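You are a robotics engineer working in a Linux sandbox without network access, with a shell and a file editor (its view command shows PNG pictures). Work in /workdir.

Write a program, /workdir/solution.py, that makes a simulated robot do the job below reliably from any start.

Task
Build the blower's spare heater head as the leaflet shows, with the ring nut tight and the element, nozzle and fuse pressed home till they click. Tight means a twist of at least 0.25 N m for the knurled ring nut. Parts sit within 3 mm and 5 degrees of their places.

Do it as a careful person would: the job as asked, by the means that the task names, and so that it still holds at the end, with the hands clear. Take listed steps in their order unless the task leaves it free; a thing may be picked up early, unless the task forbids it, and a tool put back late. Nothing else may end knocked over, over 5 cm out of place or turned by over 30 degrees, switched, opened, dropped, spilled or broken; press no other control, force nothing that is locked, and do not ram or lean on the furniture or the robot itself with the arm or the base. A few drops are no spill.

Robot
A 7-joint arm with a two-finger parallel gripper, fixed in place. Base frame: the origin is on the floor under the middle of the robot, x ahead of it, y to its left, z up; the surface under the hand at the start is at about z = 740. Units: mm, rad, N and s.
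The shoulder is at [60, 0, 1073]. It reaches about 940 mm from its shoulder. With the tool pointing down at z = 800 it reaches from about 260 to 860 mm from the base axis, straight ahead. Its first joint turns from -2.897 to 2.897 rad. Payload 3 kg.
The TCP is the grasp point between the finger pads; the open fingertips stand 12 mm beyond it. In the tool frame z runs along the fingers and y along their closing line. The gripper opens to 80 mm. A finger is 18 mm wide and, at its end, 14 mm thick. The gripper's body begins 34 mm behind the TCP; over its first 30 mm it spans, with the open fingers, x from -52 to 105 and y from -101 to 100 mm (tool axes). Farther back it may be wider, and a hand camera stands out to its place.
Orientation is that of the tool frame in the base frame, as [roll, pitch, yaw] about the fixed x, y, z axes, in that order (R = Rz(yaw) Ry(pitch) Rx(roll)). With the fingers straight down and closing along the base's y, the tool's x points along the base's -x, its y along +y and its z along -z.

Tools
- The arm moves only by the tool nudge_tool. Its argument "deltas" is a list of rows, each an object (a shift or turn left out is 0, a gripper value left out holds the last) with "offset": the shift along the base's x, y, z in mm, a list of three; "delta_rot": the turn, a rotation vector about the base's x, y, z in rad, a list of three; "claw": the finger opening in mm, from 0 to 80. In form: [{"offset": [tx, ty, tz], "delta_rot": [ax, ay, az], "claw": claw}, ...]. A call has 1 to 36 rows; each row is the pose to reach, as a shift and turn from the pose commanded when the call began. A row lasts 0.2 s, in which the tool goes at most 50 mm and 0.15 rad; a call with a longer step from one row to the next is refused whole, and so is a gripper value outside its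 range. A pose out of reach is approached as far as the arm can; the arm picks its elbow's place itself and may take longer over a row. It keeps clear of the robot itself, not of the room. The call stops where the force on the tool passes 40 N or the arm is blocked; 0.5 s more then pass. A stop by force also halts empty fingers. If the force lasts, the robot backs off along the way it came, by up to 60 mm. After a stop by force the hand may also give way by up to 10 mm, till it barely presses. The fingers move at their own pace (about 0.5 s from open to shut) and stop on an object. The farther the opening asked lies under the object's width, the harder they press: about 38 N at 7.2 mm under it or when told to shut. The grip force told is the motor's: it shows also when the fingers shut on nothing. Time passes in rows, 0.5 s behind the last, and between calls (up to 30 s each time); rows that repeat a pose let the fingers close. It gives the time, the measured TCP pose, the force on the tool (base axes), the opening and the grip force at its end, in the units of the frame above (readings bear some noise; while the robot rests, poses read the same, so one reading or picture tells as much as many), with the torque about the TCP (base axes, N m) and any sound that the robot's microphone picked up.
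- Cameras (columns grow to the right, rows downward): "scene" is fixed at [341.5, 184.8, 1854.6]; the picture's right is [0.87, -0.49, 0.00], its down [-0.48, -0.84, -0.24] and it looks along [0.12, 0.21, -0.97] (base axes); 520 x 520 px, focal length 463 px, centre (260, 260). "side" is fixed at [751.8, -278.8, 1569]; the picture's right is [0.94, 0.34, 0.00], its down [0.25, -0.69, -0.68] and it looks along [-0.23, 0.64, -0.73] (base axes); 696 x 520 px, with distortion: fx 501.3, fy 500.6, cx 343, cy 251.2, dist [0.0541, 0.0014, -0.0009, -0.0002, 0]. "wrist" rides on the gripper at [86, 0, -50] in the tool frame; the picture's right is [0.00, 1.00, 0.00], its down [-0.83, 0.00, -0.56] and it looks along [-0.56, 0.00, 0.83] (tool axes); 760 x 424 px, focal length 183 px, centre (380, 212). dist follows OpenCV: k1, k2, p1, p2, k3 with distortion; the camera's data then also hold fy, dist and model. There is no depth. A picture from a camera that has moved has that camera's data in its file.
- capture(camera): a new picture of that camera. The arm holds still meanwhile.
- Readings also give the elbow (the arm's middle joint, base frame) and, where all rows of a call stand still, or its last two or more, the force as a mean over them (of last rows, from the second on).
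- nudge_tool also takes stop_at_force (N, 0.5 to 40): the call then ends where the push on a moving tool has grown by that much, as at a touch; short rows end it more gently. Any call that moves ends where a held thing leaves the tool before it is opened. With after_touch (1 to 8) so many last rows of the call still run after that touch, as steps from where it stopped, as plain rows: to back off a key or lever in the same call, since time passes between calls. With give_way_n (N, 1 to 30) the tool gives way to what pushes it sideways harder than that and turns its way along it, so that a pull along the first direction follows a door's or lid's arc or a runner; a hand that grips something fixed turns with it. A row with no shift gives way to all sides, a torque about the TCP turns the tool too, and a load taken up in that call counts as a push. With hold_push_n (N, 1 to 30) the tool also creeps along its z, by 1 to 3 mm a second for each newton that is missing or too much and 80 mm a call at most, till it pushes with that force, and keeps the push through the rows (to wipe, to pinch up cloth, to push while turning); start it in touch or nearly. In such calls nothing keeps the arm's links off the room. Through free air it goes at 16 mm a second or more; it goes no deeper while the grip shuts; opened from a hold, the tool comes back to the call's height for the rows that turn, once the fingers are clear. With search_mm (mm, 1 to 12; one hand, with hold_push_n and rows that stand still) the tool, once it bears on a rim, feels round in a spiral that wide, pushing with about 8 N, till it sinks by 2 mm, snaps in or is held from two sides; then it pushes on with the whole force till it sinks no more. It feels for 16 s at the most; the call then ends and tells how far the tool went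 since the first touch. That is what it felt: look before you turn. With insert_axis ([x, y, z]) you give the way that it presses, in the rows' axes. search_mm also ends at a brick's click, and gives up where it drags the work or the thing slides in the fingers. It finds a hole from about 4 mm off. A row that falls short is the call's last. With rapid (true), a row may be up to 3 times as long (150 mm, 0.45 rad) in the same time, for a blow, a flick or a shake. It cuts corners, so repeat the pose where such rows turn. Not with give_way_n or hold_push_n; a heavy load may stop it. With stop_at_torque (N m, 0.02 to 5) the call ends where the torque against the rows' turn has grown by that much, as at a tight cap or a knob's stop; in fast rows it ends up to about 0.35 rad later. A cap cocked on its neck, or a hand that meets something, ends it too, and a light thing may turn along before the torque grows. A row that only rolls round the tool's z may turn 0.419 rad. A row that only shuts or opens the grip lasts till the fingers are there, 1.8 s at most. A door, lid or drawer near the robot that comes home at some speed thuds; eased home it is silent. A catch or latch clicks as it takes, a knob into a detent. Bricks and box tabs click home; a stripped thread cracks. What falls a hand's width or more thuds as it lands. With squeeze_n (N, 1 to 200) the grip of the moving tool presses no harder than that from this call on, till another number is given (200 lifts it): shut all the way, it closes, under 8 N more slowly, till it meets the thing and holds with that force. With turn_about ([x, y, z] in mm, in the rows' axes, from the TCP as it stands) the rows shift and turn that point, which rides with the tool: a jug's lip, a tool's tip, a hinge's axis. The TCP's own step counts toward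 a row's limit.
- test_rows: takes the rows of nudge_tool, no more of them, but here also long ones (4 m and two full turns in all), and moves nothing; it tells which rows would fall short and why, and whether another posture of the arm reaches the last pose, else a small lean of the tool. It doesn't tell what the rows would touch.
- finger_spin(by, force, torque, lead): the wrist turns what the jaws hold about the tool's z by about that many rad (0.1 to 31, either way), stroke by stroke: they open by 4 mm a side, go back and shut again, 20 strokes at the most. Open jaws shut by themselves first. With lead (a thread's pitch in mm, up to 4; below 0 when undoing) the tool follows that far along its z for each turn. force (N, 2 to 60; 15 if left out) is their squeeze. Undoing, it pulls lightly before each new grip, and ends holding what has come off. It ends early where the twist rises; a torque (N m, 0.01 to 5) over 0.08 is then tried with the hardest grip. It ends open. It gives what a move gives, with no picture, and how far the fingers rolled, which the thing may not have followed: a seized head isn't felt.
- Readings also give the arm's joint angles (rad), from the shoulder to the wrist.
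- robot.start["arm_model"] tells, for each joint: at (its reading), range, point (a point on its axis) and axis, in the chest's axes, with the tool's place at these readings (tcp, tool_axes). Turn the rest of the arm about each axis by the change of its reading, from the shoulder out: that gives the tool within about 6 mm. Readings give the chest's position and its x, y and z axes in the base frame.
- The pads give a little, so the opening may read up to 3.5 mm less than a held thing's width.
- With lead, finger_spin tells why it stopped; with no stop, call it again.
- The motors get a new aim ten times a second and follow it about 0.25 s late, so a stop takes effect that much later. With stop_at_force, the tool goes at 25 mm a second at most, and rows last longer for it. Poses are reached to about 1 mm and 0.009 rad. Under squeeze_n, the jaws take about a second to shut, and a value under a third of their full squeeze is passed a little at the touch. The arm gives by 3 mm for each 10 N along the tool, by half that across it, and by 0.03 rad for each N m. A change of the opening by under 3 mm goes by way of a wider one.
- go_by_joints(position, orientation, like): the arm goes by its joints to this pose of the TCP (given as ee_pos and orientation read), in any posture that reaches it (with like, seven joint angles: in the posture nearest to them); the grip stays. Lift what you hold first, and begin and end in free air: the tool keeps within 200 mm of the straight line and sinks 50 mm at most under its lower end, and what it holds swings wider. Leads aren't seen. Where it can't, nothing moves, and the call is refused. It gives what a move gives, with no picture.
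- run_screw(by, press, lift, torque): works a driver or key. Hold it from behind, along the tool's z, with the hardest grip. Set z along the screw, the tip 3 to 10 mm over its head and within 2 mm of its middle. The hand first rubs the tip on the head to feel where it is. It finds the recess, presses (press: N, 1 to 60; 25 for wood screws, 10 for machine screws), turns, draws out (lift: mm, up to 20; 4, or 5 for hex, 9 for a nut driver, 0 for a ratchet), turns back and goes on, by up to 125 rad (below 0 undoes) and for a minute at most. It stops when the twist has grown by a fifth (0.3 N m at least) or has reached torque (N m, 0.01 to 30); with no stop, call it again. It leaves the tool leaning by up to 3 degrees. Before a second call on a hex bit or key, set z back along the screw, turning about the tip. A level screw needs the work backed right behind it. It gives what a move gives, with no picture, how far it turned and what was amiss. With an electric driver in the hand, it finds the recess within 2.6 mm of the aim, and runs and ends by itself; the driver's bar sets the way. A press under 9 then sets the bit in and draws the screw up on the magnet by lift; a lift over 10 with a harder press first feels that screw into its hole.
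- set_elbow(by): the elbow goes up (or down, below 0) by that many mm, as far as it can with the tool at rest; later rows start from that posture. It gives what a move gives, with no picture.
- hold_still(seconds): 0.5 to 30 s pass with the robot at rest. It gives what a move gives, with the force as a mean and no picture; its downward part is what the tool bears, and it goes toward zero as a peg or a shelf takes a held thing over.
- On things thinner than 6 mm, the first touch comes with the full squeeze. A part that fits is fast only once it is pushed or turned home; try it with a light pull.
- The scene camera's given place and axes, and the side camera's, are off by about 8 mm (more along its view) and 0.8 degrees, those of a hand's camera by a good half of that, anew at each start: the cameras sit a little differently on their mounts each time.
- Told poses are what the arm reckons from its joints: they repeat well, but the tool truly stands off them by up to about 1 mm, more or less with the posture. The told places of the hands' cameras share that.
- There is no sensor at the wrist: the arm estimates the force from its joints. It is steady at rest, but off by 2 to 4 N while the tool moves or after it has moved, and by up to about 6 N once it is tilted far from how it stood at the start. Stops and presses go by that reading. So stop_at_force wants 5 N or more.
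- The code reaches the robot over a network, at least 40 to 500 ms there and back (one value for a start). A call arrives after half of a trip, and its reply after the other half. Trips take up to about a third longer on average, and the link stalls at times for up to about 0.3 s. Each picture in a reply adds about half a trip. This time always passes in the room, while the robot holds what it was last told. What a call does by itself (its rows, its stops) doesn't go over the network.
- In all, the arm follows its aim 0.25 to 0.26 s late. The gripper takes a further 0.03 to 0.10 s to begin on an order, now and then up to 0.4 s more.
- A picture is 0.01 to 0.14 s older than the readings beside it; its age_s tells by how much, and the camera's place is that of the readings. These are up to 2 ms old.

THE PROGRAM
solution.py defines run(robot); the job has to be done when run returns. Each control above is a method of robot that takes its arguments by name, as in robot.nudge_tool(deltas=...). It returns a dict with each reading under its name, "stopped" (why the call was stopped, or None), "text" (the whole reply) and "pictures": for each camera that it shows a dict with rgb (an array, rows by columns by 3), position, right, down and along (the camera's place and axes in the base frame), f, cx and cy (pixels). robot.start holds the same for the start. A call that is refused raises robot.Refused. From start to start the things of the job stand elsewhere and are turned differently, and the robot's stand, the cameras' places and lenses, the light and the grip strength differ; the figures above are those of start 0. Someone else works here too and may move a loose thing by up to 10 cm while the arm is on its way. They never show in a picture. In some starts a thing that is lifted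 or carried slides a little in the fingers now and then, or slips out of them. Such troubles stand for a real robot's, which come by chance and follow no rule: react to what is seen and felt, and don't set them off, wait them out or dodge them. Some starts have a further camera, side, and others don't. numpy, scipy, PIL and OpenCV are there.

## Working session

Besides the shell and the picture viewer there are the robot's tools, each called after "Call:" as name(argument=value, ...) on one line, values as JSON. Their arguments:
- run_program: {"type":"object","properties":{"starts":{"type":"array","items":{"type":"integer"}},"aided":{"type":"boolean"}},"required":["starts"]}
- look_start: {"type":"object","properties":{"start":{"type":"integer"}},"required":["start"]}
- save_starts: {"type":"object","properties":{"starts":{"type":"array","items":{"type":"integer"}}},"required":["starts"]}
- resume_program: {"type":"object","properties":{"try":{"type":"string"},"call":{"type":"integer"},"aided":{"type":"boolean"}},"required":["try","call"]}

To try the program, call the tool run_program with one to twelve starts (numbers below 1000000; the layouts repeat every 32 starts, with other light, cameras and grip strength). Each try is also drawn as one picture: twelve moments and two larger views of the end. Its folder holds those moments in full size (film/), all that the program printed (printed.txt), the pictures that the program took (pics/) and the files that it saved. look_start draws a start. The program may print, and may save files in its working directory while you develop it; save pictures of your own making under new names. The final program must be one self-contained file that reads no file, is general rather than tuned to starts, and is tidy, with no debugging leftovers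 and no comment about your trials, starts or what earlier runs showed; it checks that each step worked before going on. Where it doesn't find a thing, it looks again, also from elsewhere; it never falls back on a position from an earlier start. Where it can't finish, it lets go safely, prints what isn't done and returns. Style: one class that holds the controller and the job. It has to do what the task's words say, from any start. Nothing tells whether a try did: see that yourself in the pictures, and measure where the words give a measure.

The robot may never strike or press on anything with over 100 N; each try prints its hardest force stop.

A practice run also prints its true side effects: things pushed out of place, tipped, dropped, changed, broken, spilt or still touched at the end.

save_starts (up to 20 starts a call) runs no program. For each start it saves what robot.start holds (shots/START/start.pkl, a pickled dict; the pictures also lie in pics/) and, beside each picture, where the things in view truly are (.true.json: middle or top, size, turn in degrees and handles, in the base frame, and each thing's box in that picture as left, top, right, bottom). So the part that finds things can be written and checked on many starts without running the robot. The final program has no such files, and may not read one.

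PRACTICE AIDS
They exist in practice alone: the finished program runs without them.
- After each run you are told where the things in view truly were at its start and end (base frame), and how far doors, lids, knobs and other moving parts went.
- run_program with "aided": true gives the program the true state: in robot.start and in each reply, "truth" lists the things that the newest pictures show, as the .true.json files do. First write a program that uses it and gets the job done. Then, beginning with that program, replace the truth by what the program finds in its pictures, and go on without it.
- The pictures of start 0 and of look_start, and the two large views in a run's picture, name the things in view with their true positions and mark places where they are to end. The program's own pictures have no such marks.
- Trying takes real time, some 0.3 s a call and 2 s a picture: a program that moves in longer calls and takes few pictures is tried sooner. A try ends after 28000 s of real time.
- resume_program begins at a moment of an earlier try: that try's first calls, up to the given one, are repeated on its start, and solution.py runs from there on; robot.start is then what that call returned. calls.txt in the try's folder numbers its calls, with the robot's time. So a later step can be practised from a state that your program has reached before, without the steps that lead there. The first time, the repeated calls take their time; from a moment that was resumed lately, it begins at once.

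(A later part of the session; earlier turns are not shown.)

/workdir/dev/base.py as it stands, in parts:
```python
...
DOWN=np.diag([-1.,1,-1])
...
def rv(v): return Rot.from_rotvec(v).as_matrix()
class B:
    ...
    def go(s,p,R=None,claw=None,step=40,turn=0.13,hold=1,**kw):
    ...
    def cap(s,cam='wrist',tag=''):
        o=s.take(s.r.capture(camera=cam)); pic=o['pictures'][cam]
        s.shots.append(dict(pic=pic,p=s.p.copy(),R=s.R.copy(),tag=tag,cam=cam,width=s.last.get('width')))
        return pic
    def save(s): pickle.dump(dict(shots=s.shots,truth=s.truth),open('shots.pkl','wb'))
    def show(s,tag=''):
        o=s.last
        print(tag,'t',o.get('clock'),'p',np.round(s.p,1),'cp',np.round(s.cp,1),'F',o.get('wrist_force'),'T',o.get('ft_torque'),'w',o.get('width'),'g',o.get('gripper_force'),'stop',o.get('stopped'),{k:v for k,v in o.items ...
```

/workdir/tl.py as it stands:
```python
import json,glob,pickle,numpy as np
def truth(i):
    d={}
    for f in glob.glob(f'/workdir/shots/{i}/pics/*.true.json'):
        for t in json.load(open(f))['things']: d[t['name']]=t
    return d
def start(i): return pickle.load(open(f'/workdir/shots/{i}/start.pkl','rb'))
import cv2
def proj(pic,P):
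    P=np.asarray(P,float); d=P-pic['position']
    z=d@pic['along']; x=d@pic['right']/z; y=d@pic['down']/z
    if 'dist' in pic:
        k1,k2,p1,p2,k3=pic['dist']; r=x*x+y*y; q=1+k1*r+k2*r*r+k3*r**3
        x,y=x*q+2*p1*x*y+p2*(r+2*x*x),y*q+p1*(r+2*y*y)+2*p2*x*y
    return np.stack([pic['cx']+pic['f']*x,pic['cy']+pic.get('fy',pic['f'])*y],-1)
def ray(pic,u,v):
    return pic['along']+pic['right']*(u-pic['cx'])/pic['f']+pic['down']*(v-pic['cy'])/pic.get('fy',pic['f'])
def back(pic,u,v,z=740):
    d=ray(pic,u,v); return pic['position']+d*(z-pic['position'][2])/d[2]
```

View /workdir/v/r0.png

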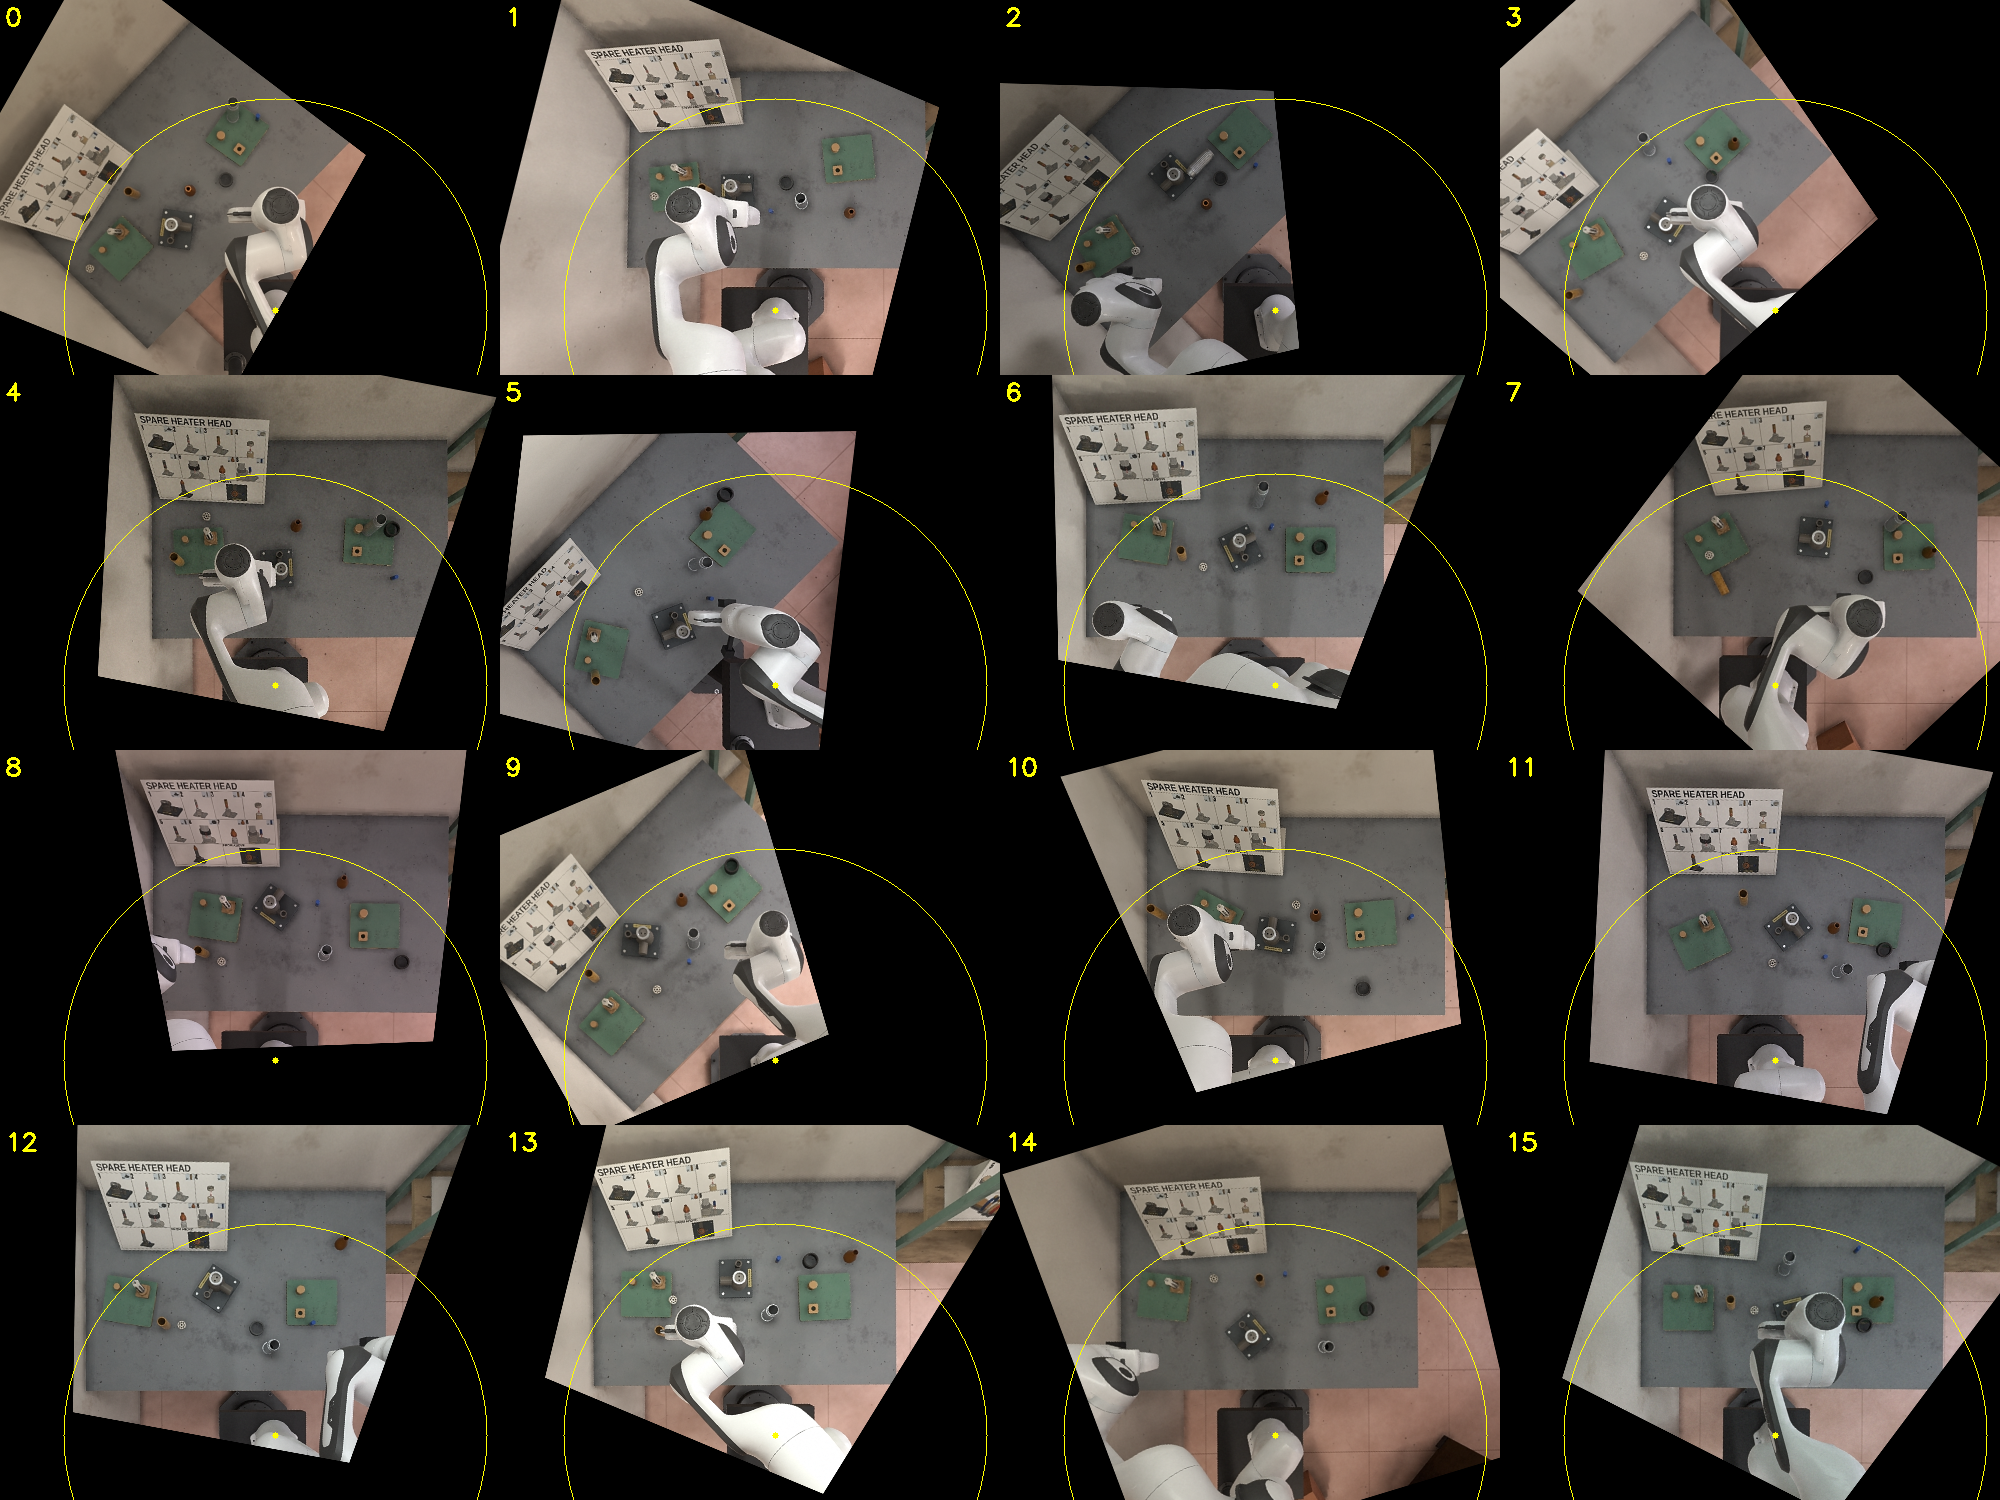

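View /workdir/v/r1.png

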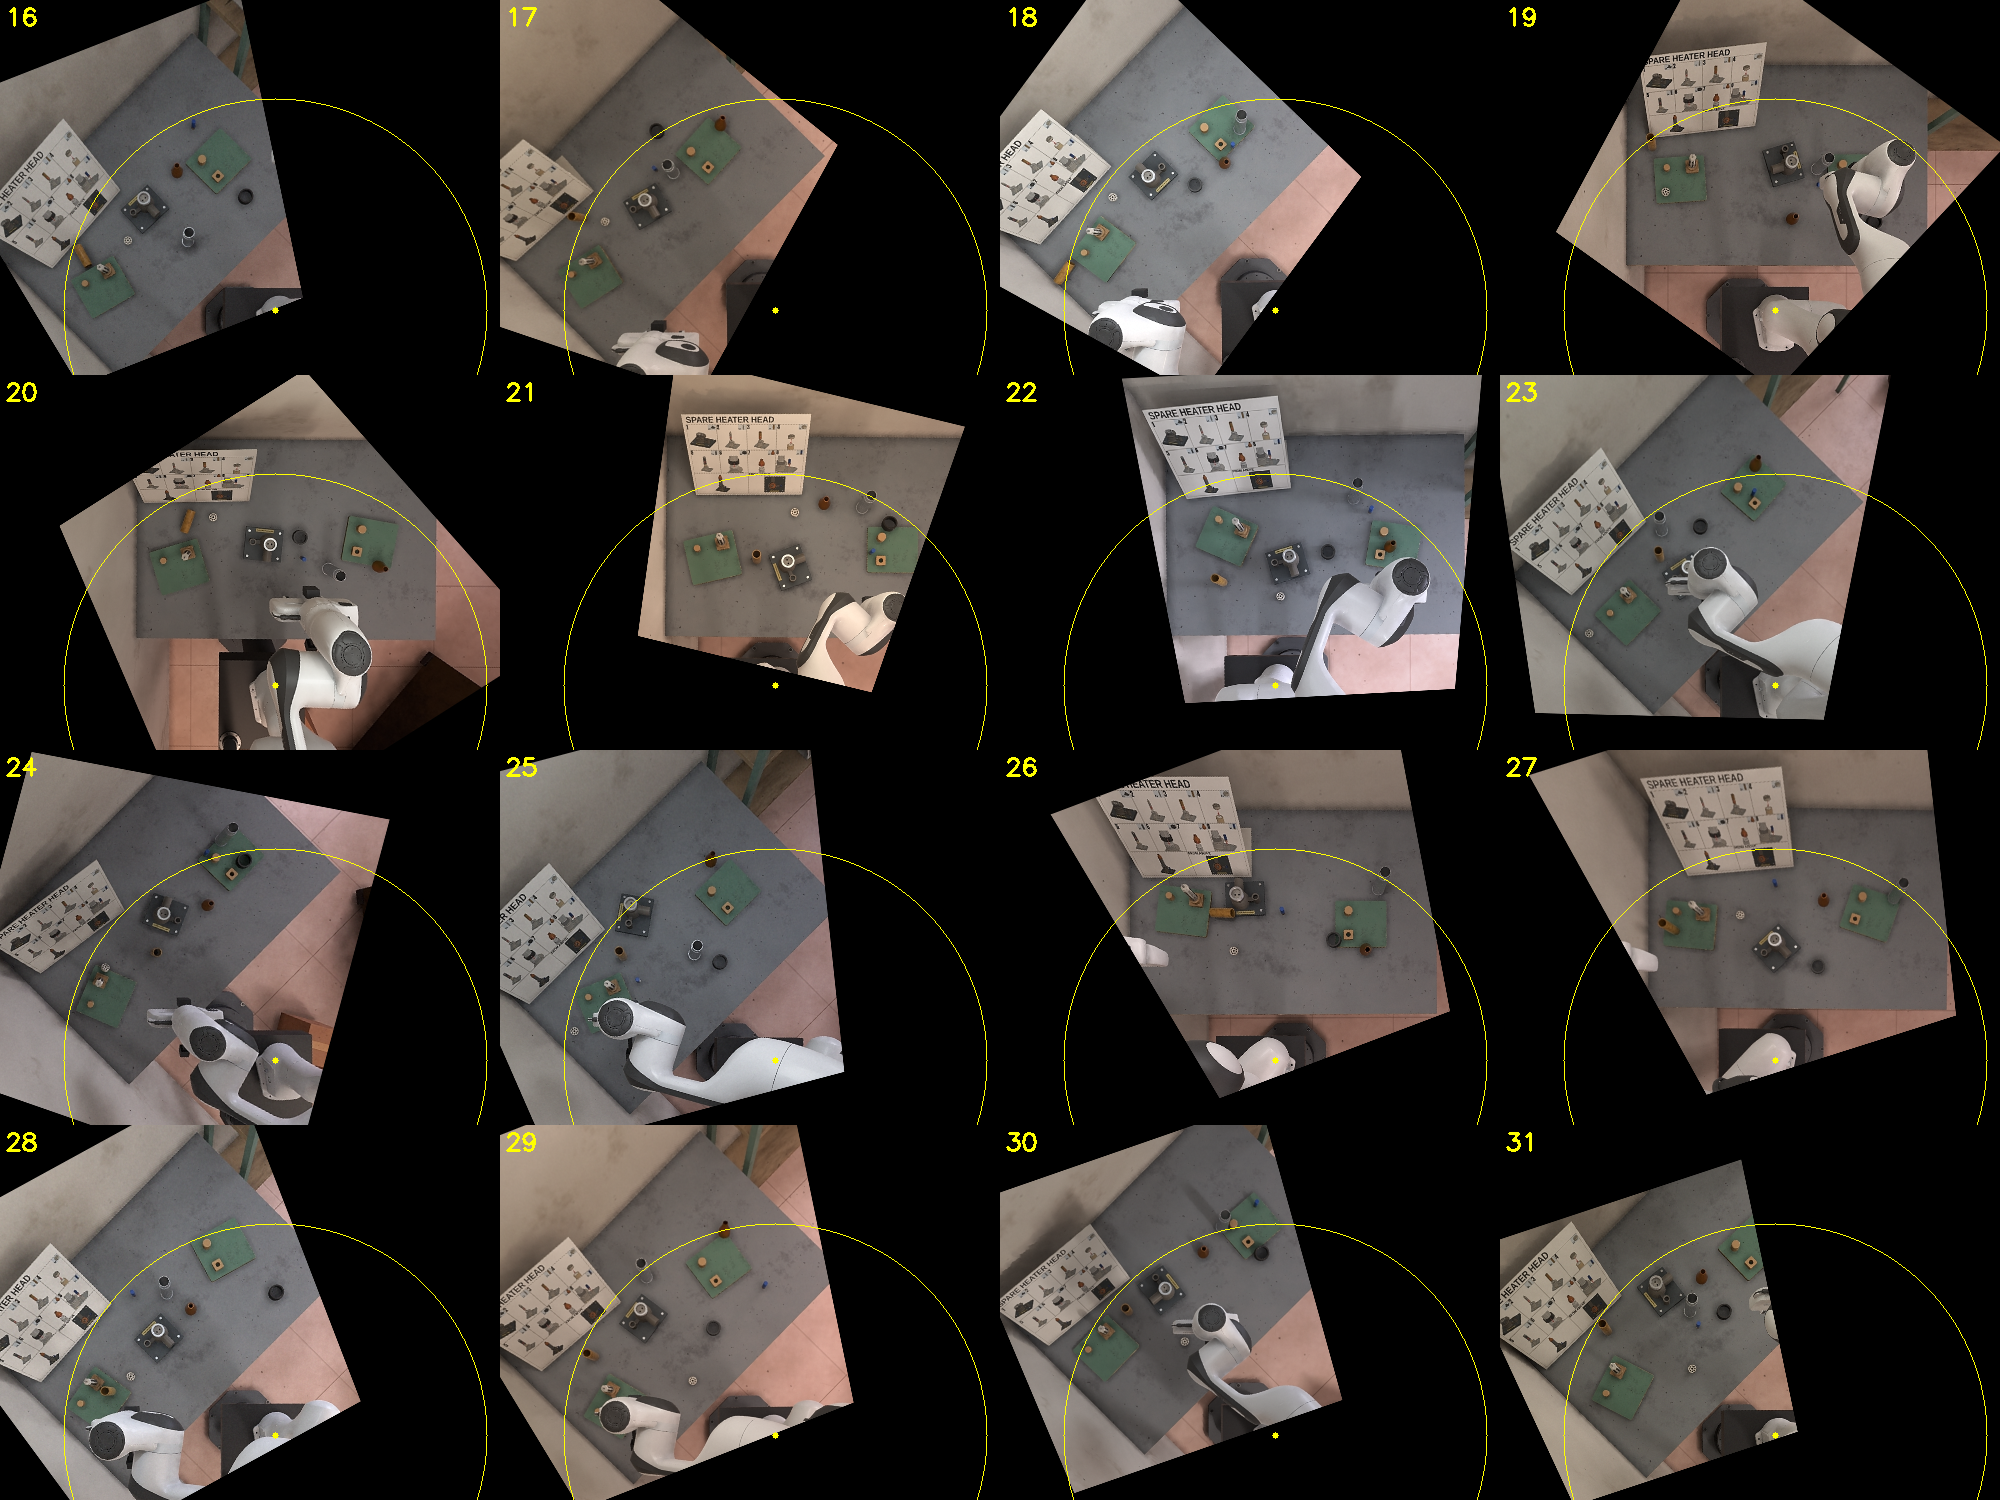

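```bash
cd /workdir; python3 -c "
from tl import *
from scipy.optimize import least_squares
s=start(11); pic=s['pictures']['scene']
px=np.array([[62,608-520],[249,583-520],[259,692-520],[106,715-520]],float)
a=back(pic,*px[3]); b=back(pic,*px[2]); print(a,b,np.linalg.norm(a-b))
u=(b-a)/np.linalg.norm(b-a); n=np.array([-u[1],u[0],0])
def f(x): 
    v=n*x[0]+np.array([0,0,x[1]])
    return (proj(pic,[a+v,b+v])-px[:2]).ravel()
r=least_squares(f,[100,300]); print(r.x,r.fun,n)
print(truth(11))
"
```

```text
[808.36509524 419.83944603 740.        ] [ 8.01811810e+02 -3.59692487e-01  7.40000000e+02] 420.25023684118474
[158.45224531 249.91153472] [-0.15528803  0.76431342 -1.30497284 -0.54548464] [ 0.99987841 -0.01559377  0.        ]
{'heater housing': {'name': 'heater housing', 'centre': [597.0, -67.0, 778.0], 'size': [150.0, 130.0, 76.0], 'yaw': 128.0, 'tilt': 0, 'foot_top_z': [740.0, 816.0], 'box': [255, 206, 329, 279]}, 'mica sleeve': {'name': 'mica sleeve', 'centre': [700.0, 111.0, 785.0], 'size': [33.0, 33.0, 91.0], 'yaw': 6.0, 'tilt': 0, 'foot_top_z': [740.0, 831.0], 'box': [210, 199, 226, 223]}, 'diffuser disc': {'name': 'diffuser disc', 'centre': [454.0, -4.0, 746.0], 'size': [32.0, 32.0, 12.0], 'yaw': 16.0, 'tilt': 0, 'foot_top_z': [740.0, 752.0], 'box': [272, 293, 285, 306]}, 'ribbed guard': {'name': 'ribbed guard', 'centre': [421.0, -267.0, 800.0], 'size': [49.0, 49.0, 121.0], 'yaw': 6.0, 'tilt': 0, 'foot_top_z': [740.0, 861.0], 'box': [371, 280, 403, 304]}, 'heating element': {'name': 'heating element', 'centre': [605.0, 257.0, 810.0], 'size': [26.0, 26.0, 118.0], 'yaw': -65.0, 'tilt': 0, 'foot_top_z': [751.0, 869.0], 'box': [156, 245, 173, 262]}, 'knurled ring nut': {'name': 'knurled ring nut', 'centre': [508.0, -447.0, 757.0], 'size': [58.0, 58.0, 21.0], 'yaw': -31.0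, 'tilt': 13, 'foot_top_z': [738.0, 776.0], 'box': [429, 239, 454, 261]}, 'copper nozzle': {'name': 'copper nozzle', 'centre': [595.0, -249.0, 766.0], 'size': [47.0, 47.0, 52.0], 'yaw': 106.0, 'tilt': 0, 'foot_top_z': [740.0, 792.0], 'box': [350, 222, 369, 241]}, 'thermal fuse': {'name': 'thermal fuse', 'centre': [478.0, -209.0, 760.0], 'size': [16.0, 16.0, 40.0], 'yaw': 174.0, 'tilt': 0, 'foot_top_z': [740.0, 780.0], 'box': [351, 272, 360, 280]}, 'guard board': {'name': 'guard board', 'centre': [616.0, -416.0, 755.0], 'size': [200.0, 180.0, 31.0], 'yaw': -97.0, 'tilt': 0, 'foot_top_z': [740.0, 771.0], 'box': [378, 181, 460, 249]}}
```

```bash
cd /workdir; cat > dev/e2.py <<'E'
def run(robot):
    b=B(robot)
    a=np.array([808.4,419.8,740]); u=np.array([-6.5,-420.2,0])/420.25; v=np.array([158.4,-2.5,250])/296; n=np.cross(u,v)
    print(n)
    R=rv([0,-np.radians(50),0])@DOWN
    b.go([450,-100,1050]); b.go([600,200,1050],R)
    for vv in (260,170):
        for uu in ((70,165,260,355) if vv==260 else (355,260,165,70)):
            p=a+u*uu+v*(vv+40)+n*35
            b.go(p,R); b.show(); b.cap(tag=f'{uu},{vv}')
    for uu in (150,320):
        p=a+u*uu+v*150+n*45
        b.go(p,R); b.show(); b.cap(tag=f'{uu},{vv}')
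    b.go([600,200,1050],R)
    b.save()
E
cat dev/base.py dev/e2.py > solution.py
```

```text
(no output)
```

Call:
run_program(starts=[11], aided=true)

```text
start 11: the program ran to its end; ended at 35 s after 23 calls; force stops 0; side effects: none; picture: runs/005_start11/film.png
truly, at the start (base frame, mm): heater housing middle [597.0, -67.0, 778.0], turned 128.0 degrees; mica sleeve middle [700.0, 111.0, 785.0], turned 6.0 degrees; diffuser disc middle [454.0, -4.0, 746.0], turned 16.0 degrees; ribbed guard middle [421.0, -267.0, 800.0], turned 6.0 degrees; heating element middle [605.0, 257.0, 810.0], turned -65.0 degrees; knurled ring nut middle [508.0, -447.0, 757.0], turned -31.0 degrees; copper nozzle middle [595.0, -249.0, 766.0], turned 106.0 degrees; thermal fuse middle [478.0, -209.0, 760.0], turned 174.0 degrees; guard board middle [616.0, -416.0, 755.0], turned -97.0 degrees
truly, at the end (base frame, mm): heater housing middle [597.0, -67.0, 778.0], turned 128.0 degrees; mica sleeve middle [700.0, 111.0, 785.0], turned 6.0 degrees; diffuser disc middle [454.0, -4.0, 746.0], turned 16.0 degrees; ribbed guard middle [421.0, -267.0, 800.0], turned 6.0 degrees; heating element middle [605.0, 257.0, 810.0], turned -65.0 degrees; knurled ring nut middle [508.0, -447.0, 757.0], turned -31.0 degrees; copper nozzle middle [595.0, -249.0, 766.0], turned 106.0 degrees; thermal fuse middle [478.0, -209.0, 760.0], turned 174.0 degrees; element board middle [543.0, 284.0, 757.0], turned -65.0 degrees; heater leaflet middle [903.0, 194.0, 873.0], turned -90.0 degrees
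[-0.84449411  0.01306333  0.5352021 ]
 t 8.6 p [ 921.1  339.7 1013.4] cp [ 938.3  347.7 1012.1] F [1.1, -0.8, 1.3] T [0.07, 0.22, -0.02] w 80.0 g 0.1 stop None {}
 t 11.2 p [ 919.8  245.5 1013.8] cp [ 936.8  252.7 1012.1] F [0.4, 0.3, 0.8] T [-0.03, 0.09, -0.07] w 80.0 g 0.0 stop None {}
 t 13.4 p [ 918.1  150.1 1014. ] cp [ 935.4  157.8 1012.1] F [-0.1, 0.7, 1.7] T [0.01, 0.23, -0.09] w 80.0 g 0.1 stop None {}
 t 15.7 p [ 916.5   55.4 1014.1] cp [ 933.9   62.8 1012.1] F [1.1, 0.5, 0.9] T [0.16, 0.22, -0.1] w 80.0 g 0.0 stop None {}
 t 17.9 p [868.1  55.6 937.5] cp [885.7  63.5 936.1] F [0.7, -0.3, 0.3] T [0.19, -0.02, -0.01] w 80.0 g 0.1 stop None {}
 t 20.9 p [870.4 150.  937.8] cp [887.2 158.5 936.1] F [-0.4, 0.0, 1.6] T [-0.04, 0.21, -0.15] w 80.0 g 0.0 stop None {}
 t 23.1 p [871.2 245.8 937.9] cp [888.7 253.5 936.1] F [0.1, 0.7, 1.5] T [-0.14, 0.11, -0.21] w 80.0 g 0.1 stop None {}
 t 25.3 p [872.7 340.5 937.3] cp [890.1 348.5 936.1] F [1.9, 0.3, 1.4] T [-0.06, 0.34, -0.07] w 80.0 g 0.2 stop None {}
 t 28.4 p [831.2 262.  892.8] cp [848.3 269.1 890.8] F [0.7, -0.1, 0.6] T [0.07, 0.12, -0.08] w 80.0 g 0.1 stop None {}
 t 31.2 p [829.1  91.2 892.5] cp [845.7  99.2 890.8] F [-0.4, 0.4, 0.9] T [0.15, -0.04, -0.15] w 80.0 g 0.2 stop None {}
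```

```bash
cd /workdir; cat runs/005_start11/calls.txt | head -5; python3 -c "
from tl import *
d=pickle.load(open('runs/005_start11/shots.pkl','rb'))
S=d['shots']
a=np.array([808.4,419.8,740]); u=np.array([-6.5,-420.2,0])/420.25; v=np.array([158.4,-2.5,250])/296
def rect(s,u0,u1,v0,v1,k=4):
    U,V=np.meshgrid(np.arange(u0,u1,1/k),np.arange(v1,v0,-1/k))
    uv=proj(s['pic'],a+U[...,None]*u+V[...,None]*v).astype(np.float32)
    return cv2.remap(s['pic']['rgb'][:,:,::-1].copy(),uv[...,0],uv[...,1],cv2.INTER_CUBIC)
r0=np.hstack([rect(S[i],uu-55,uu+55,165,280) for i,uu in enumerate((62,160,258,356))])
r1=np.hstack([rect(S[7-i],uu-55,uu+55,80,195) for i,uu in enumerate((62,160,258,356))])
r2=np.hstack([rect(S[8+i],uu-110,uu+110,0,115) for i,uu in enumerate((110,310))])
cv2.imwrite('v/a.png',np.vstack([r0,r1,r2]))
"
```

```text
1 2.3 s nudge_tool
2 5.3 s nudge_tool
3 8.6 s nudge_tool
4 8.9 s capture
5 11.2 s nudge_tool
```

View /workdir/v/a.png

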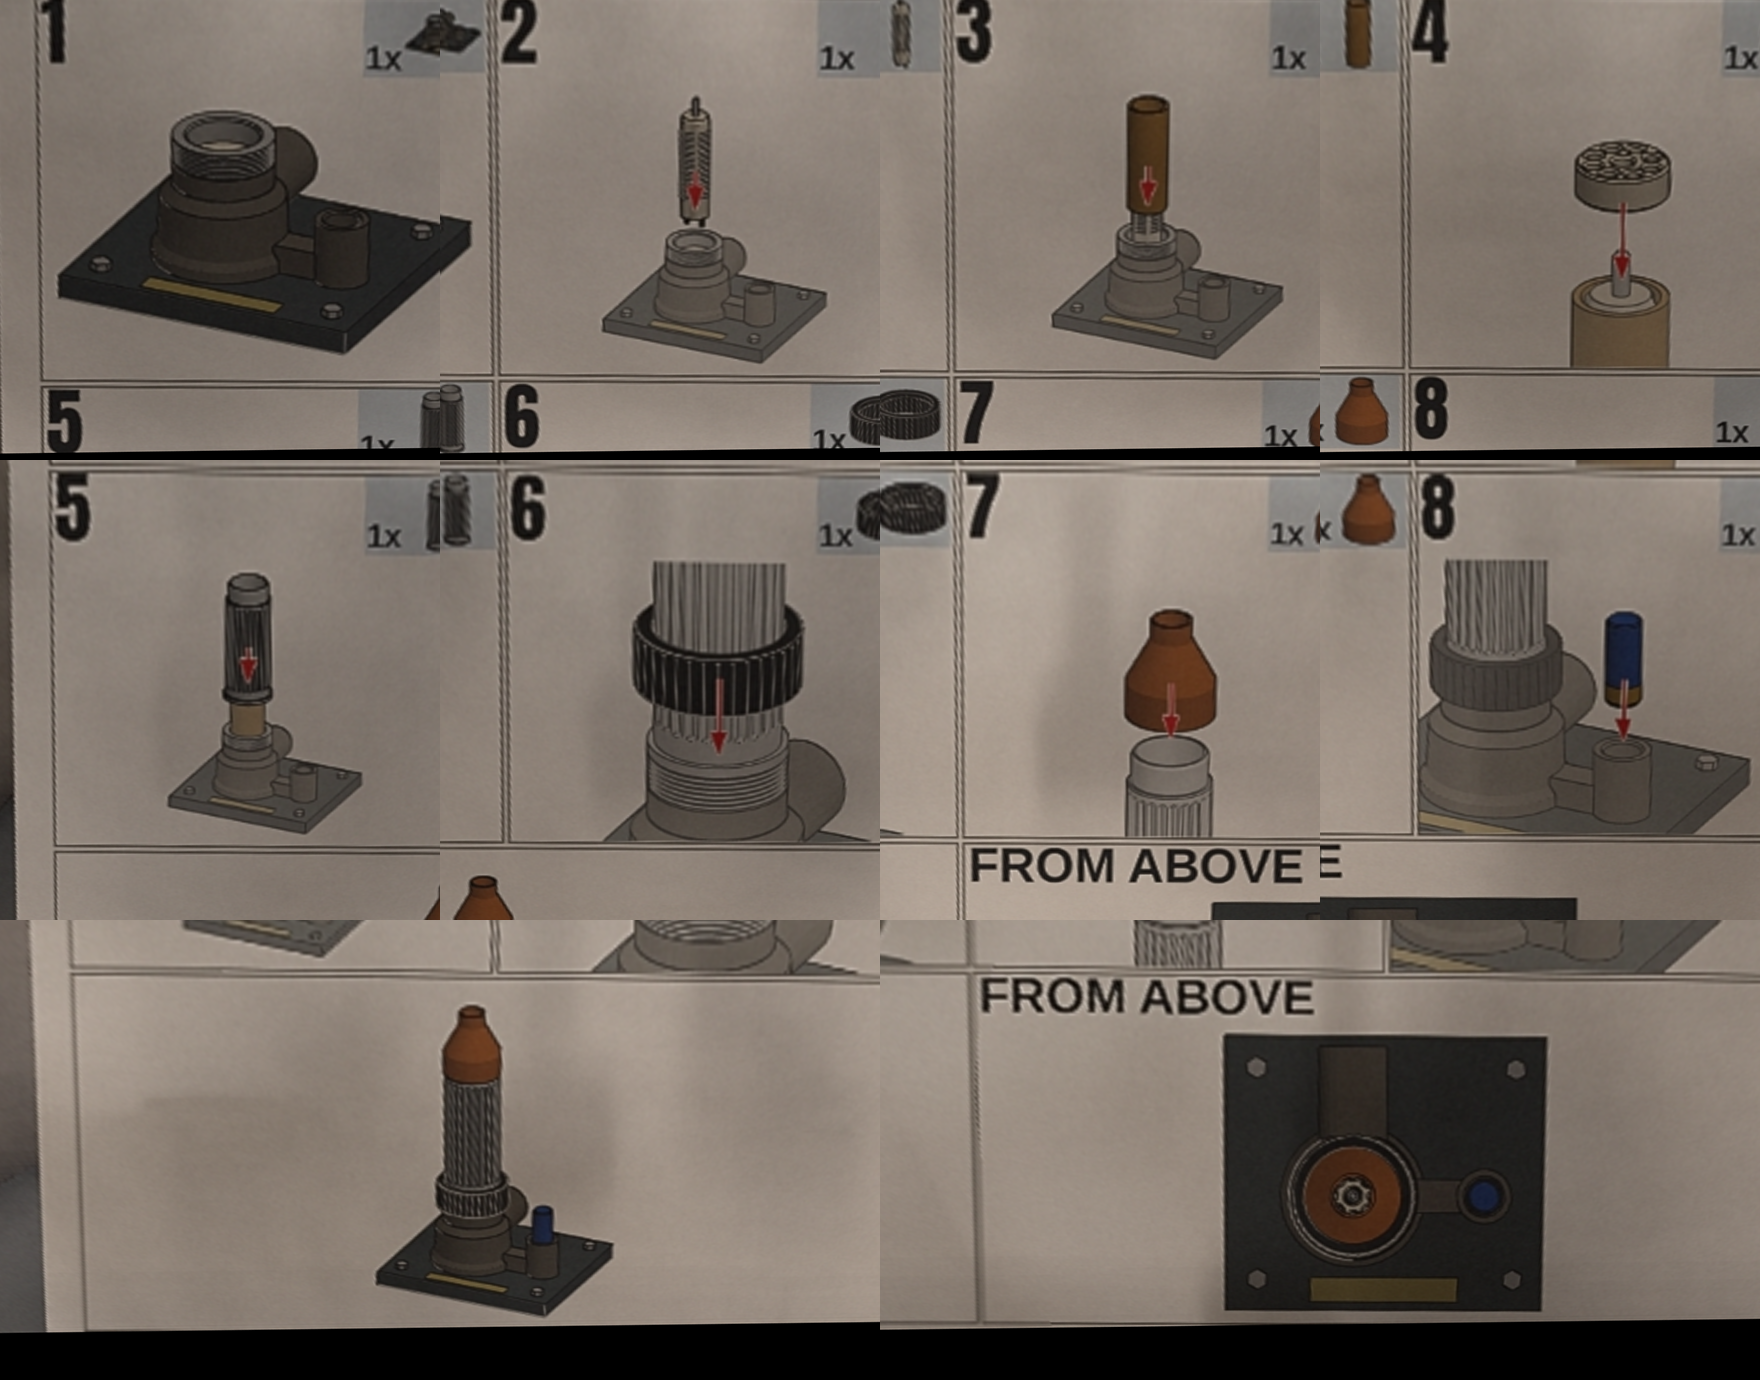

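```bash
cd /workdir; cat > dev/cal.py <<'E'
import numpy as np, cv2, pickle, itertools, time
from scipy.spatial.transform import Rotation as Rot
from scipy.optimize import least_squares
def rv(v): return Rot.from_rotvec(v).as_matrix()
class View:
    def __init__(s,pic,p=None,R=None):
        s.rgb=pic['rgb']; s.f=pic['f']; s.c=np.array([pic['cx'],pic['cy']]); s.p=p; s.R=R
        s.A0=np.stack([pic['right'],pic['down'],pic['along']],1); u,_,vt=np.linalg.svd(s.A0); s.A0=u@vt; s.o0=np.array(pic['position'],float)
        s.set(np.zeros(6))
    def set(s,x):
        s.o=s.o0+s.A0@x[:3]; s.A=s.A0@rv(x[3:6])
    def proj(s,P):
        d=(P-s.o)@s.A
        return s.c+s.f*d[...,:2]/np.maximum(d[...,2:],1e-3)
    def ray(s,uv):
        uv=np.asarray(uv,float)
        return np.concatenate([(uv-s.c)/s.f,np.ones(uv.shape[:-1]+(1,))],-1)@s.A.T
    def back(s,uv,z=740.):
        d=s.ray(uv); return s.o+d*(z-s.o[2])/d[...,2:]
def matches(a,b,res=1.0,rad=14):
    mid=(a.back([380,150.])+b.back([380,150.]))/2
    X,Y=np.meshgrid(mid[0]+np.arange(-220,220,res),mid[1]+np.arange(-220,220,res))
    P=np.stack([X,Y,740+0*X],-1); G=[];M=[]
    for v in (a,b):
        uv=v.proj(P).astype(np.float32)
        g=np.log(cv2.remap(v.rgb.astype(np.float32).mean(2),uv[...,0],uv[...,1],cv2.INTER_CUBIC).clip(1)+10)
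        m=(uv[...,0]>60)&(uv[...,0]<700)&(uv[...,1]>3)&(uv[...,1]<262)
        G.append(cv2.GaussianBlur(g,(0,0),1.2)-cv2.GaussianBlur(g,(0,0),5)); M.append(m)
    h=10; rad=int(rad/res)
    m=cv2.erode((M[0]&M[1]).astype(np.uint8),np.ones((2*h+9,2*h+9)))
    k=h+rad+1; m[:k]=0;m[-k:]=0;m[:,:k]=0;m[:,-k:]=0
    flat=cv2.dilate((np.abs(G[0])>0.16).astype(np.uint8),np.ones((2*h+1,2*h+1)))==0
    pts=cv2.goodFeaturesToTrack(G[0],150,0.01,10,mask=m*flat,blockSize=7)
    out=[]
    for x,y in ([] if pts is None else pts[:,0].astype(int)):
        r=cv2.matchTemplate(G[1][y-h-rad:y+h+rad+1,x-h-rad:x+h+rad+1],G[0][y-h:y+h+1,x-h:x+h+1],cv2.TM_CCOEFF_NORMED)
        j,i=np.unravel_index(r.argmax(),r.shape)
        if r[j,i]<0.75 or min(i,j)==0 or max(i,j)==2*rad: continue
        dx=0.5*(r[j,i-1]-r[j,i+1])/(r[j,i-1]-2*r[j,i]+r[j,i+1]); dy=0.5*(r[j-1,i]-r[j+1,i])/(r[j-1,i]-2*r[j,i]+r[j+1,i])
        out.append(np.r_[a.proj(P[y,x]),b.proj(P[y,x]+res*np.array([i+dx-rad,j+dy-rad,0]))])
    return np.array(out).reshape(-1,4)
def calibrate(V,pairs,x=None,freez=False):
    x=np.zeros(7) if x is None else x
    for rad in (16,4):
        for v in V: v.set(x)
        Ms=[(V[i],V[j],matches(V[i],V[j],rad=rad)) for i,j in pairs]
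        def f(x):
            for v in V: v.set(x)
            return np.concatenate([(a.back(m[:,:2],740+x[6])-b.back(m[:,2:],740+x[6]))[:,:2].ravel() for a,b,m in Ms]+[x[:3]/30,x[3:6]*10,x[6:]*(0.01 if freez else 100)])
        for sc in (2,0.4):
            r=least_squares(f,x,loss='cauchy',f_scale=sc,x_scale=[1,1,1,.01,.01,.01,1]); x=r.x
        e=np.abs(r.fun[:-7]); print('n',len(e)//2,'med',np.median(e).round(2),'inl',(e<0.7).mean().round(2),x[:3].round(2),np.degrees(x[3:6]).round(2),x[6].round(2))
    for v in V: v.set(x)
    return x
def load(run):
    d=pickle.load(open(f'/workdir/runs/{run}/shots.pkl','rb'))
    V=[View(s['pic'],s['p'],s['R']) for s in d['shots'] if s['cam']=='wrist']
    for v,s in zip(V,[s for s in d['shots'] if s['cam']=='wrist']): v.tag=s['tag']
    return V,d['truth']
if __name__=='__main__':
    V,T=load('004_start1')
    for v in V[:3]: print(v.R.T@(v.o-v.p),(v.R.T@v.A).round(4))
    t=time.time()
    for grp in ([0,1,2],[3,4,5],[12,13,14],[15,16,17],[18,19,20],[21,22,23],[12,13,14,15,16,17],[15,16,17,18,19,20,21,22,23]):
        calibrate(V,list(itertools.combinations(grp,2))); print()
    print(time.time()-t)
E
python3 dev/cal.py
```

```text
[ 85.55114574   0.21579225 -51.54313627] [[ 5.000e-04 -8.269e-01 -5.623e-01]
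 [ 1.000e+00  5.000e-04  2.000e-04]
 [ 2.000e-04 -5.623e-01  8.269e-01]]
[ 85.55024574   0.21471446 -51.24313955] [[ 6.000e-04 -8.270e-01 -5.622e-01]
 [ 1.000e+00  4.000e-04  5.000e-04]
 [-1.000e-04 -5.622e-01  8.270e-01]]
[ 85.86120911  -0.79980567 -51.22717131] [[-1.300e-03 -8.260e-01 -5.636e-01]
 [ 1.000e+00 -8.000e-04 -1.100e-03]
 [ 5.000e-04 -5.636e-01  8.260e-01]]
n 123 med 0.27 inl 0.7 [-1.64 -1.43 -4.47] [-0.13  0.29 -0.02] -0.0
n 110 med 0.21 inl 0.86 [-1.64 -1.41 -4.5 ] [-0.13  0.3  -0.04] -0.0

n 213 med 1.29 inl 0.35 [ 3.59 -1.82 -1.35] [ 0.37 -1.14  0.14] -0.0
n 167 med 0.78 inl 0.48 [ 8.09 -3.8  -0.25] [-0.14 -2.19 -0.61] 0.0

n 83 med 0.36 inl 0.68 [-1.77 -1.81 -4.53] [-0.28  0.22 -0.13] -0.0
n 78 med 0.28 inl 0.76 [-1.66 -1.86 -4.51] [-0.31  0.17 -0.11] -0.0

n 165 med 0.2 inl 0.8 [-1.83 -1.61 -4.24] [-0.18  0.29  0.02] -0.0
n 151 med 0.16 inl 0.87 [-1.96 -1.62 -4.25] [-0.18  0.33 -0.  ] -0.0

n 83 med 0.18 inl 0.85 [-0.85 -1.41 -5.07] [-0.21 -0.05  0.19] -0.0
n 79 med 0.17 inl 0.92 [-0.85 -1.41 -5.06] [-0.21 -0.05  0.2 ] -0.0

n 110 med 0.29 inl 0.76 [-2.02 -1.72 -4.2 ] [-0.19  0.34 -0.05] -0.0
n 107 med 0.23 inl 0.86 [-1.95 -1.91 -4.19] [-0.25  0.3  -0.03] -0.0

n 573 med 0.39 inl 0.69 [-1.58 -0.97 -4.55] [-0.04  0.23 -0.01] 0.0
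n 528 med 0.3 inl 0.78 [-1.59 -0.95 -4.55] [-0.04  0.23 -0.01] 0.0

n 989 med 0.39 inl 0.69 [-1.38 -1.98 -4.47] [-0.27  0.14  0.12] 0.0
n 945 med 0.35 inl 0.74 [-1.33 -2.   -4.55] [-0.29  0.12  0.11] 0.0

9.48749589920044
```

```bash
cd /workdir; cat > dev/base.py <<'E'
import numpy as np, cv2, pickle, time
from scipy.spatial.transform import Rotation as Rot
DOWN=np.diag([-1.,1,-1])
def Rz(a): return Rot.from_rotvec([0,0,a]).as_matrix()
def rv(v): return Rot.from_rotvec(v).as_matrix()
def ori(az,pitch=0,roll=0): return Rz(az)@rv([0,-pitch,0])@DOWN@Rz(roll)
STD=('clock','ee_pos','orientation','wrist_force','ft_torque','width','gripper_force','joint angles','elbow','joints allow','chest ')
class B:
    def __init__(s,robot):
        s.r=robot; s.last=robot.start; s.truth={}
        s.take(robot.start); s.cp,s.cR=s.p.copy(),s.R.copy(); s.shots=[]
    def take(s,o):
        if 'ee_pos' in o:
            s.last=o
            s.p=np.array(o['ee_pos'],float); s.R=Rot.from_euler('xyz',o['orientation']).as_matrix()
            ex=[l for l in o['text'].split('\n') if not l.startswith(STD)]
            if ex: print('   >>',ex)
        for t in o.get('truth',[]) or []: s.truth[t['name'].split()[-1]]=t
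        return o
    def rows(s,p,R,step=40,turn=0.13):
        d=np.array(p)-s.cp; w=Rot.from_matrix(R@s.cR.T).as_rotvec()
        n=int(max(1,np.ceil(np.linalg.norm(d)/step),np.ceil(np.linalg.norm(w)/turn)))
        return [dict(offset=(d*k/n).tolist(),delta_rot=(w*k/n).tolist()) for k in range(1,n+1)]
    def go(s,p,R=None,claw=None,step=40,turn=0.13,hold=1,**kw):
        R=s.cR if R is None else R
        rows=s.rows(p,R,step,turn); rows+= [dict(rows[-1]) for _ in range(hold)]
        if claw is not None:
            for r in rows: r['claw']=claw
        o=s.take(s.r.nudge_tool(deltas=rows,**kw))
        if o['stopped'] or 'measured one' in o['text']: s.cp,s.cR=s.p.copy(),s.R.copy()
        else: s.cp,s.cR=np.array(p,float),R.copy()
        return o
    def grip(s,w,n=3,**kw): return s.take(s.r.nudge_tool(deltas=[dict(claw=w)]*n,**kw))
    def still(s,t=0.6): return s.take(s.r.hold_still(seconds=t))
    def cap(s,cam='wrist',tag=''):
        o=s.take(s.r.capture(camera=cam)); pic=o['pictures'][cam]
        s.shots.append(dict(pic=pic,p=s.p.copy(),R=s.R.copy(),tag=tag,cam=cam,width=s.last.get('width')))
        return pic
    def save(s): pickle.dump(dict(shots=s.shots,truth=s.truth),open('shots.pkl','wb'))
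    def show(s,tag=''):
        o=s.last
        print(tag,'t',o.get('clock'),'p',np.round(s.p,1),'err',np.round(s.p-s.cp,1),np.round(Rot.from_matrix(s.R@s.cR.T).as_rotvec(),3),'F',o.get('wrist_force'),'T',o.get('ft_torque'),'w',o.get('width'),'g',o.get('gripper_force'))
E
cat > dev/e3.py <<'E'
def run(robot):
    b=B(robot)
    b.cap('scene'); b.cap('side')
    T=dict(b.truth)
    print(robot.test_rows(deltas=[dict(offset=[300,0,-200]),dict(offset=[700,0,-200]),dict(offset=[100,0,-200],delta_rot=[0,-1.5,0])]))
    b.go([450,100,1000]); b.show()
    for k in range(4): b.still(0.5); b.show()
    H=np.array(T['housing']['centre'])+Rz(np.radians(T['housing']['yaw']))@[-15,-10,0]
    def view(c,az,pitch,dist,cz,tag):
        R=ori(az,pitch)
        cam=np.array([c[0]-dist*np.cos(az),c[1]-dist*np.sin(az),cz])
        p=cam-R@[86,0,-51]
        b.go([b.cp[0],b.cp[1],max(b.cp[2],930)])
        b.go([p[0],p[1],max(p[2],930)],R); b.go(p,R); b.still(1.0); b.show(tag); b.cap(tag=tag)
    for az in (0,1.2,-1.2,2.0): view(H,az,0,50,900,'housing')
    view(H,0,0.2,0,910,'housing')
    for az in (0,-0.9,0.7): view(H,az,0.9,125,815,'housing')
    b.cap('side'); b.cap('scene')
    for n,az,ls in [('guard',-1.2,[(0.9,120,830),(0,30,935)]),('nut',-1.2,[(0.8,95,780),(0,30,825)]),('nozzle',-0.3,[(0.9,90,785),(0,20,870)]),('fuse',-0.1,[(0.8,80,780)]),
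        ('disc',1.2,[(0.7,85,775),(0,20,820)]),('sleeve',0.8,[(0.9,115,800),(0,20,905)]),('element',0.2,[(0.9,120,830),(0,20,945),(0,60,940)])]:
        for pitch,dist,cz in ls: view(T[n]['centre'],az,pitch,dist,cz,n)
    b.save()
E
cat dev/base.py dev/e3.py > solution.py
```

```text
(no output)
```

Call:
run_program(starts=[8], aided=true)

```text
start 8: the program ran to its end; ended at 153 s after 120 calls; force stops 0; side effects: none; picture: runs/006_start8/film.png
truly, at the start (base frame, mm): heater housing middle [668.0, -2.0, 778.0], turned -126.0 degrees; mica sleeve middle [479.0, 282.0, 785.0], turned -99.0 degrees; diffuser disc middle [448.0, 216.0, 746.0], turned -123.0 degrees; ribbed guard middle [479.0, -199.0, 800.0], turned 18.0 degrees; heating element middle [665.0, 186.0, 810.0], turned -98.0 degrees; knurled ring nut middle [451.0, -512.0, 750.0], turned 72.0 degrees; copper nozzle middle [772.0, -270.0, 766.0], turned -80.0 degrees; thermal fuse middle [682.0, -169.0, 760.0], turned 24.0 degrees; element board middle [628.0, 242.0, 757.0], turned -98.0 degrees
truly, at the end (base frame, mm): heater housing middle [668.0, -2.0, 778.0], turned -126.0 degrees; mica sleeve middle [479.0, 282.0, 785.0], turned -99.0 degrees; diffuser disc middle [448.0, 216.0, 746.0], turned -123.0 degrees; ribbed guard middle [479.0, -199.0, 800.0], turned 18.0 degrees; heating element middle [665.0, 186.0, 810.0], turned -98.0 degrees; knurled ring nut middle [451.0, -512.0, 750.0], turned 72.0 degrees; copper nozzle middle [772.0, -270.0, 766.0], turned -80.0 degrees; thermal fuse middle [682.0, -169.0, 760.0], turned 24.0 degrees; element board middle [628.0, 242.0, 757.0], turned -98.0 degrees; heater leaflet middle [929.0, 195.0, 873.0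], turned -90.0 degrees
1 is at the shoulder); short by 15.0 mm and 0.052 rad)']
   >> ['out of reach, approached as far as the arm can: row 1 (row 1: joint 5 at its end (1 is at the shoulder); short by 34.0 mm and 0.0 rad)']
   >> ['mean force: [-0.42, 0.75, -2.07]']
nozzle t 97.0 p [ 650.6 -231.3  979.4] err [-124.7   39.7  158.7] [ 2.319 -0.833 -1.304] F [-0.4, 0.8, -1.9] T [-0.07, 0.02, -0.26] w 79.9 g 0.0
   >> ['mean force: [-1.61, -1.62, -1.62]']
nozzle t 103.5 p [ 709.8 -250.4  977.5] err [-125.3   39.1  158.5] [ 0.453 -0.253 -2.735] F [-1.8, -2.0, -1.4] T [-0.03, -0.21, -0.01] w 79.9 g 0.0
   >> ['mean force: [-2.6, 1.17, -0.49]']
fuse t 110.2 p [ 573.4 -131.5  965.2] err [-125.    39.1  159. ] [ 2.293 -0.345 -1.547] F [-2.8, 1.0, -0.7] T [0.13, -0.06, -0.16] w 79.9 g 0.1
   >> ["out of reach, approached as far as the arm can: row 8 (row 8: the arm would meet the robot's body; short by 17.0 mm and 0.052 rad)"]
   >> ['mean force: [-3.78, -0.03, -0.88]']
disc t 118.3 p [419.1 121.  950. ] err [ -33.8 -107.7  158.6] [ 1.479  1.861 -1.952] F [-3.9, -0.1, -1.1] T [0.21, -0.02, 0.03] w 79.9 g 0.1
   >> ["out of reach, approached as far as the arm can: row 1 (row 1: the arm would meet the robot's body; short by 9.0 mm and 0.122 rad)"]
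   >> ['mean force: [-2.73, -0.2, -2.94]']
disc t 124.0 p [418.7 120.8 928.5] err [ -53.2 -156.7  159.5] [-1.168 -1.102  2.589] F [-2.9, -0.3, -3.0] T [0.32, -0.14, -0.02] w 79.9 g 0.0
   >> ["out of reach, approached as far as the arm can: row 1 (row 1: the arm would meet the robot's body; short by 2.0 mm and 0.122 rad)"]
   >> ['mean force: [-1.76, 0.42, -1.94]']
sleeve t 129.6 p [419.2 120.7 994.6] err [ -44.8 -145.8  158.9] [ 1.761  1.567 -1.532] F [-2.0, 0.8, -2.2] T [0.15, -0.2, 0.08] w 79.9 g 0.0
   >> ['mean force: [-1.44, -0.45, 0.86]']
sleeve t 135.9 p [ 478.8  183.2 1012.8] err [ -46.2 -146.1  158.8] [ 0.314  0.062 -2.791] F [-1.3, -0.5, 0.8] T [0.24, -0.01, -0.1] w 79.9 g 0.1
   >> ['mean force: [-2.09, 0.68, -2.0]']
element t 142.5 p [ 593.6   34.6 1024.2] err [ -45.3 -146.1  158.5] [ 2.34   0.295 -1.534] F [-2.1, 0.6, -2.2] T [-0.01, 0.01, 0.08] w 79.9 g 0.0
   >> ['mean force: [-1.08, -0.13, 1.45]']
element t 148.4 p [ 684.2   53.1 1052.8] err [ -45.5 -146.   158.8] [ 0.297 -0.121 -2.792] F [-1.2, 0.1, 1.8] T [-0.19, -0.13, -0.05] w 79.9 g 0.1
   >> ['mean force: [-1.1, -0.41, -1.18]']
element t 153.4 p [ 644.9   44.9 1047.5] err [ -45.6 -146.3  158.5] [ 0.297 -0.121 -2.792] F [-1.2, -0.6, -1.1] T [0.09, -0.05, -0.19] w 79.9 g 0.1
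```

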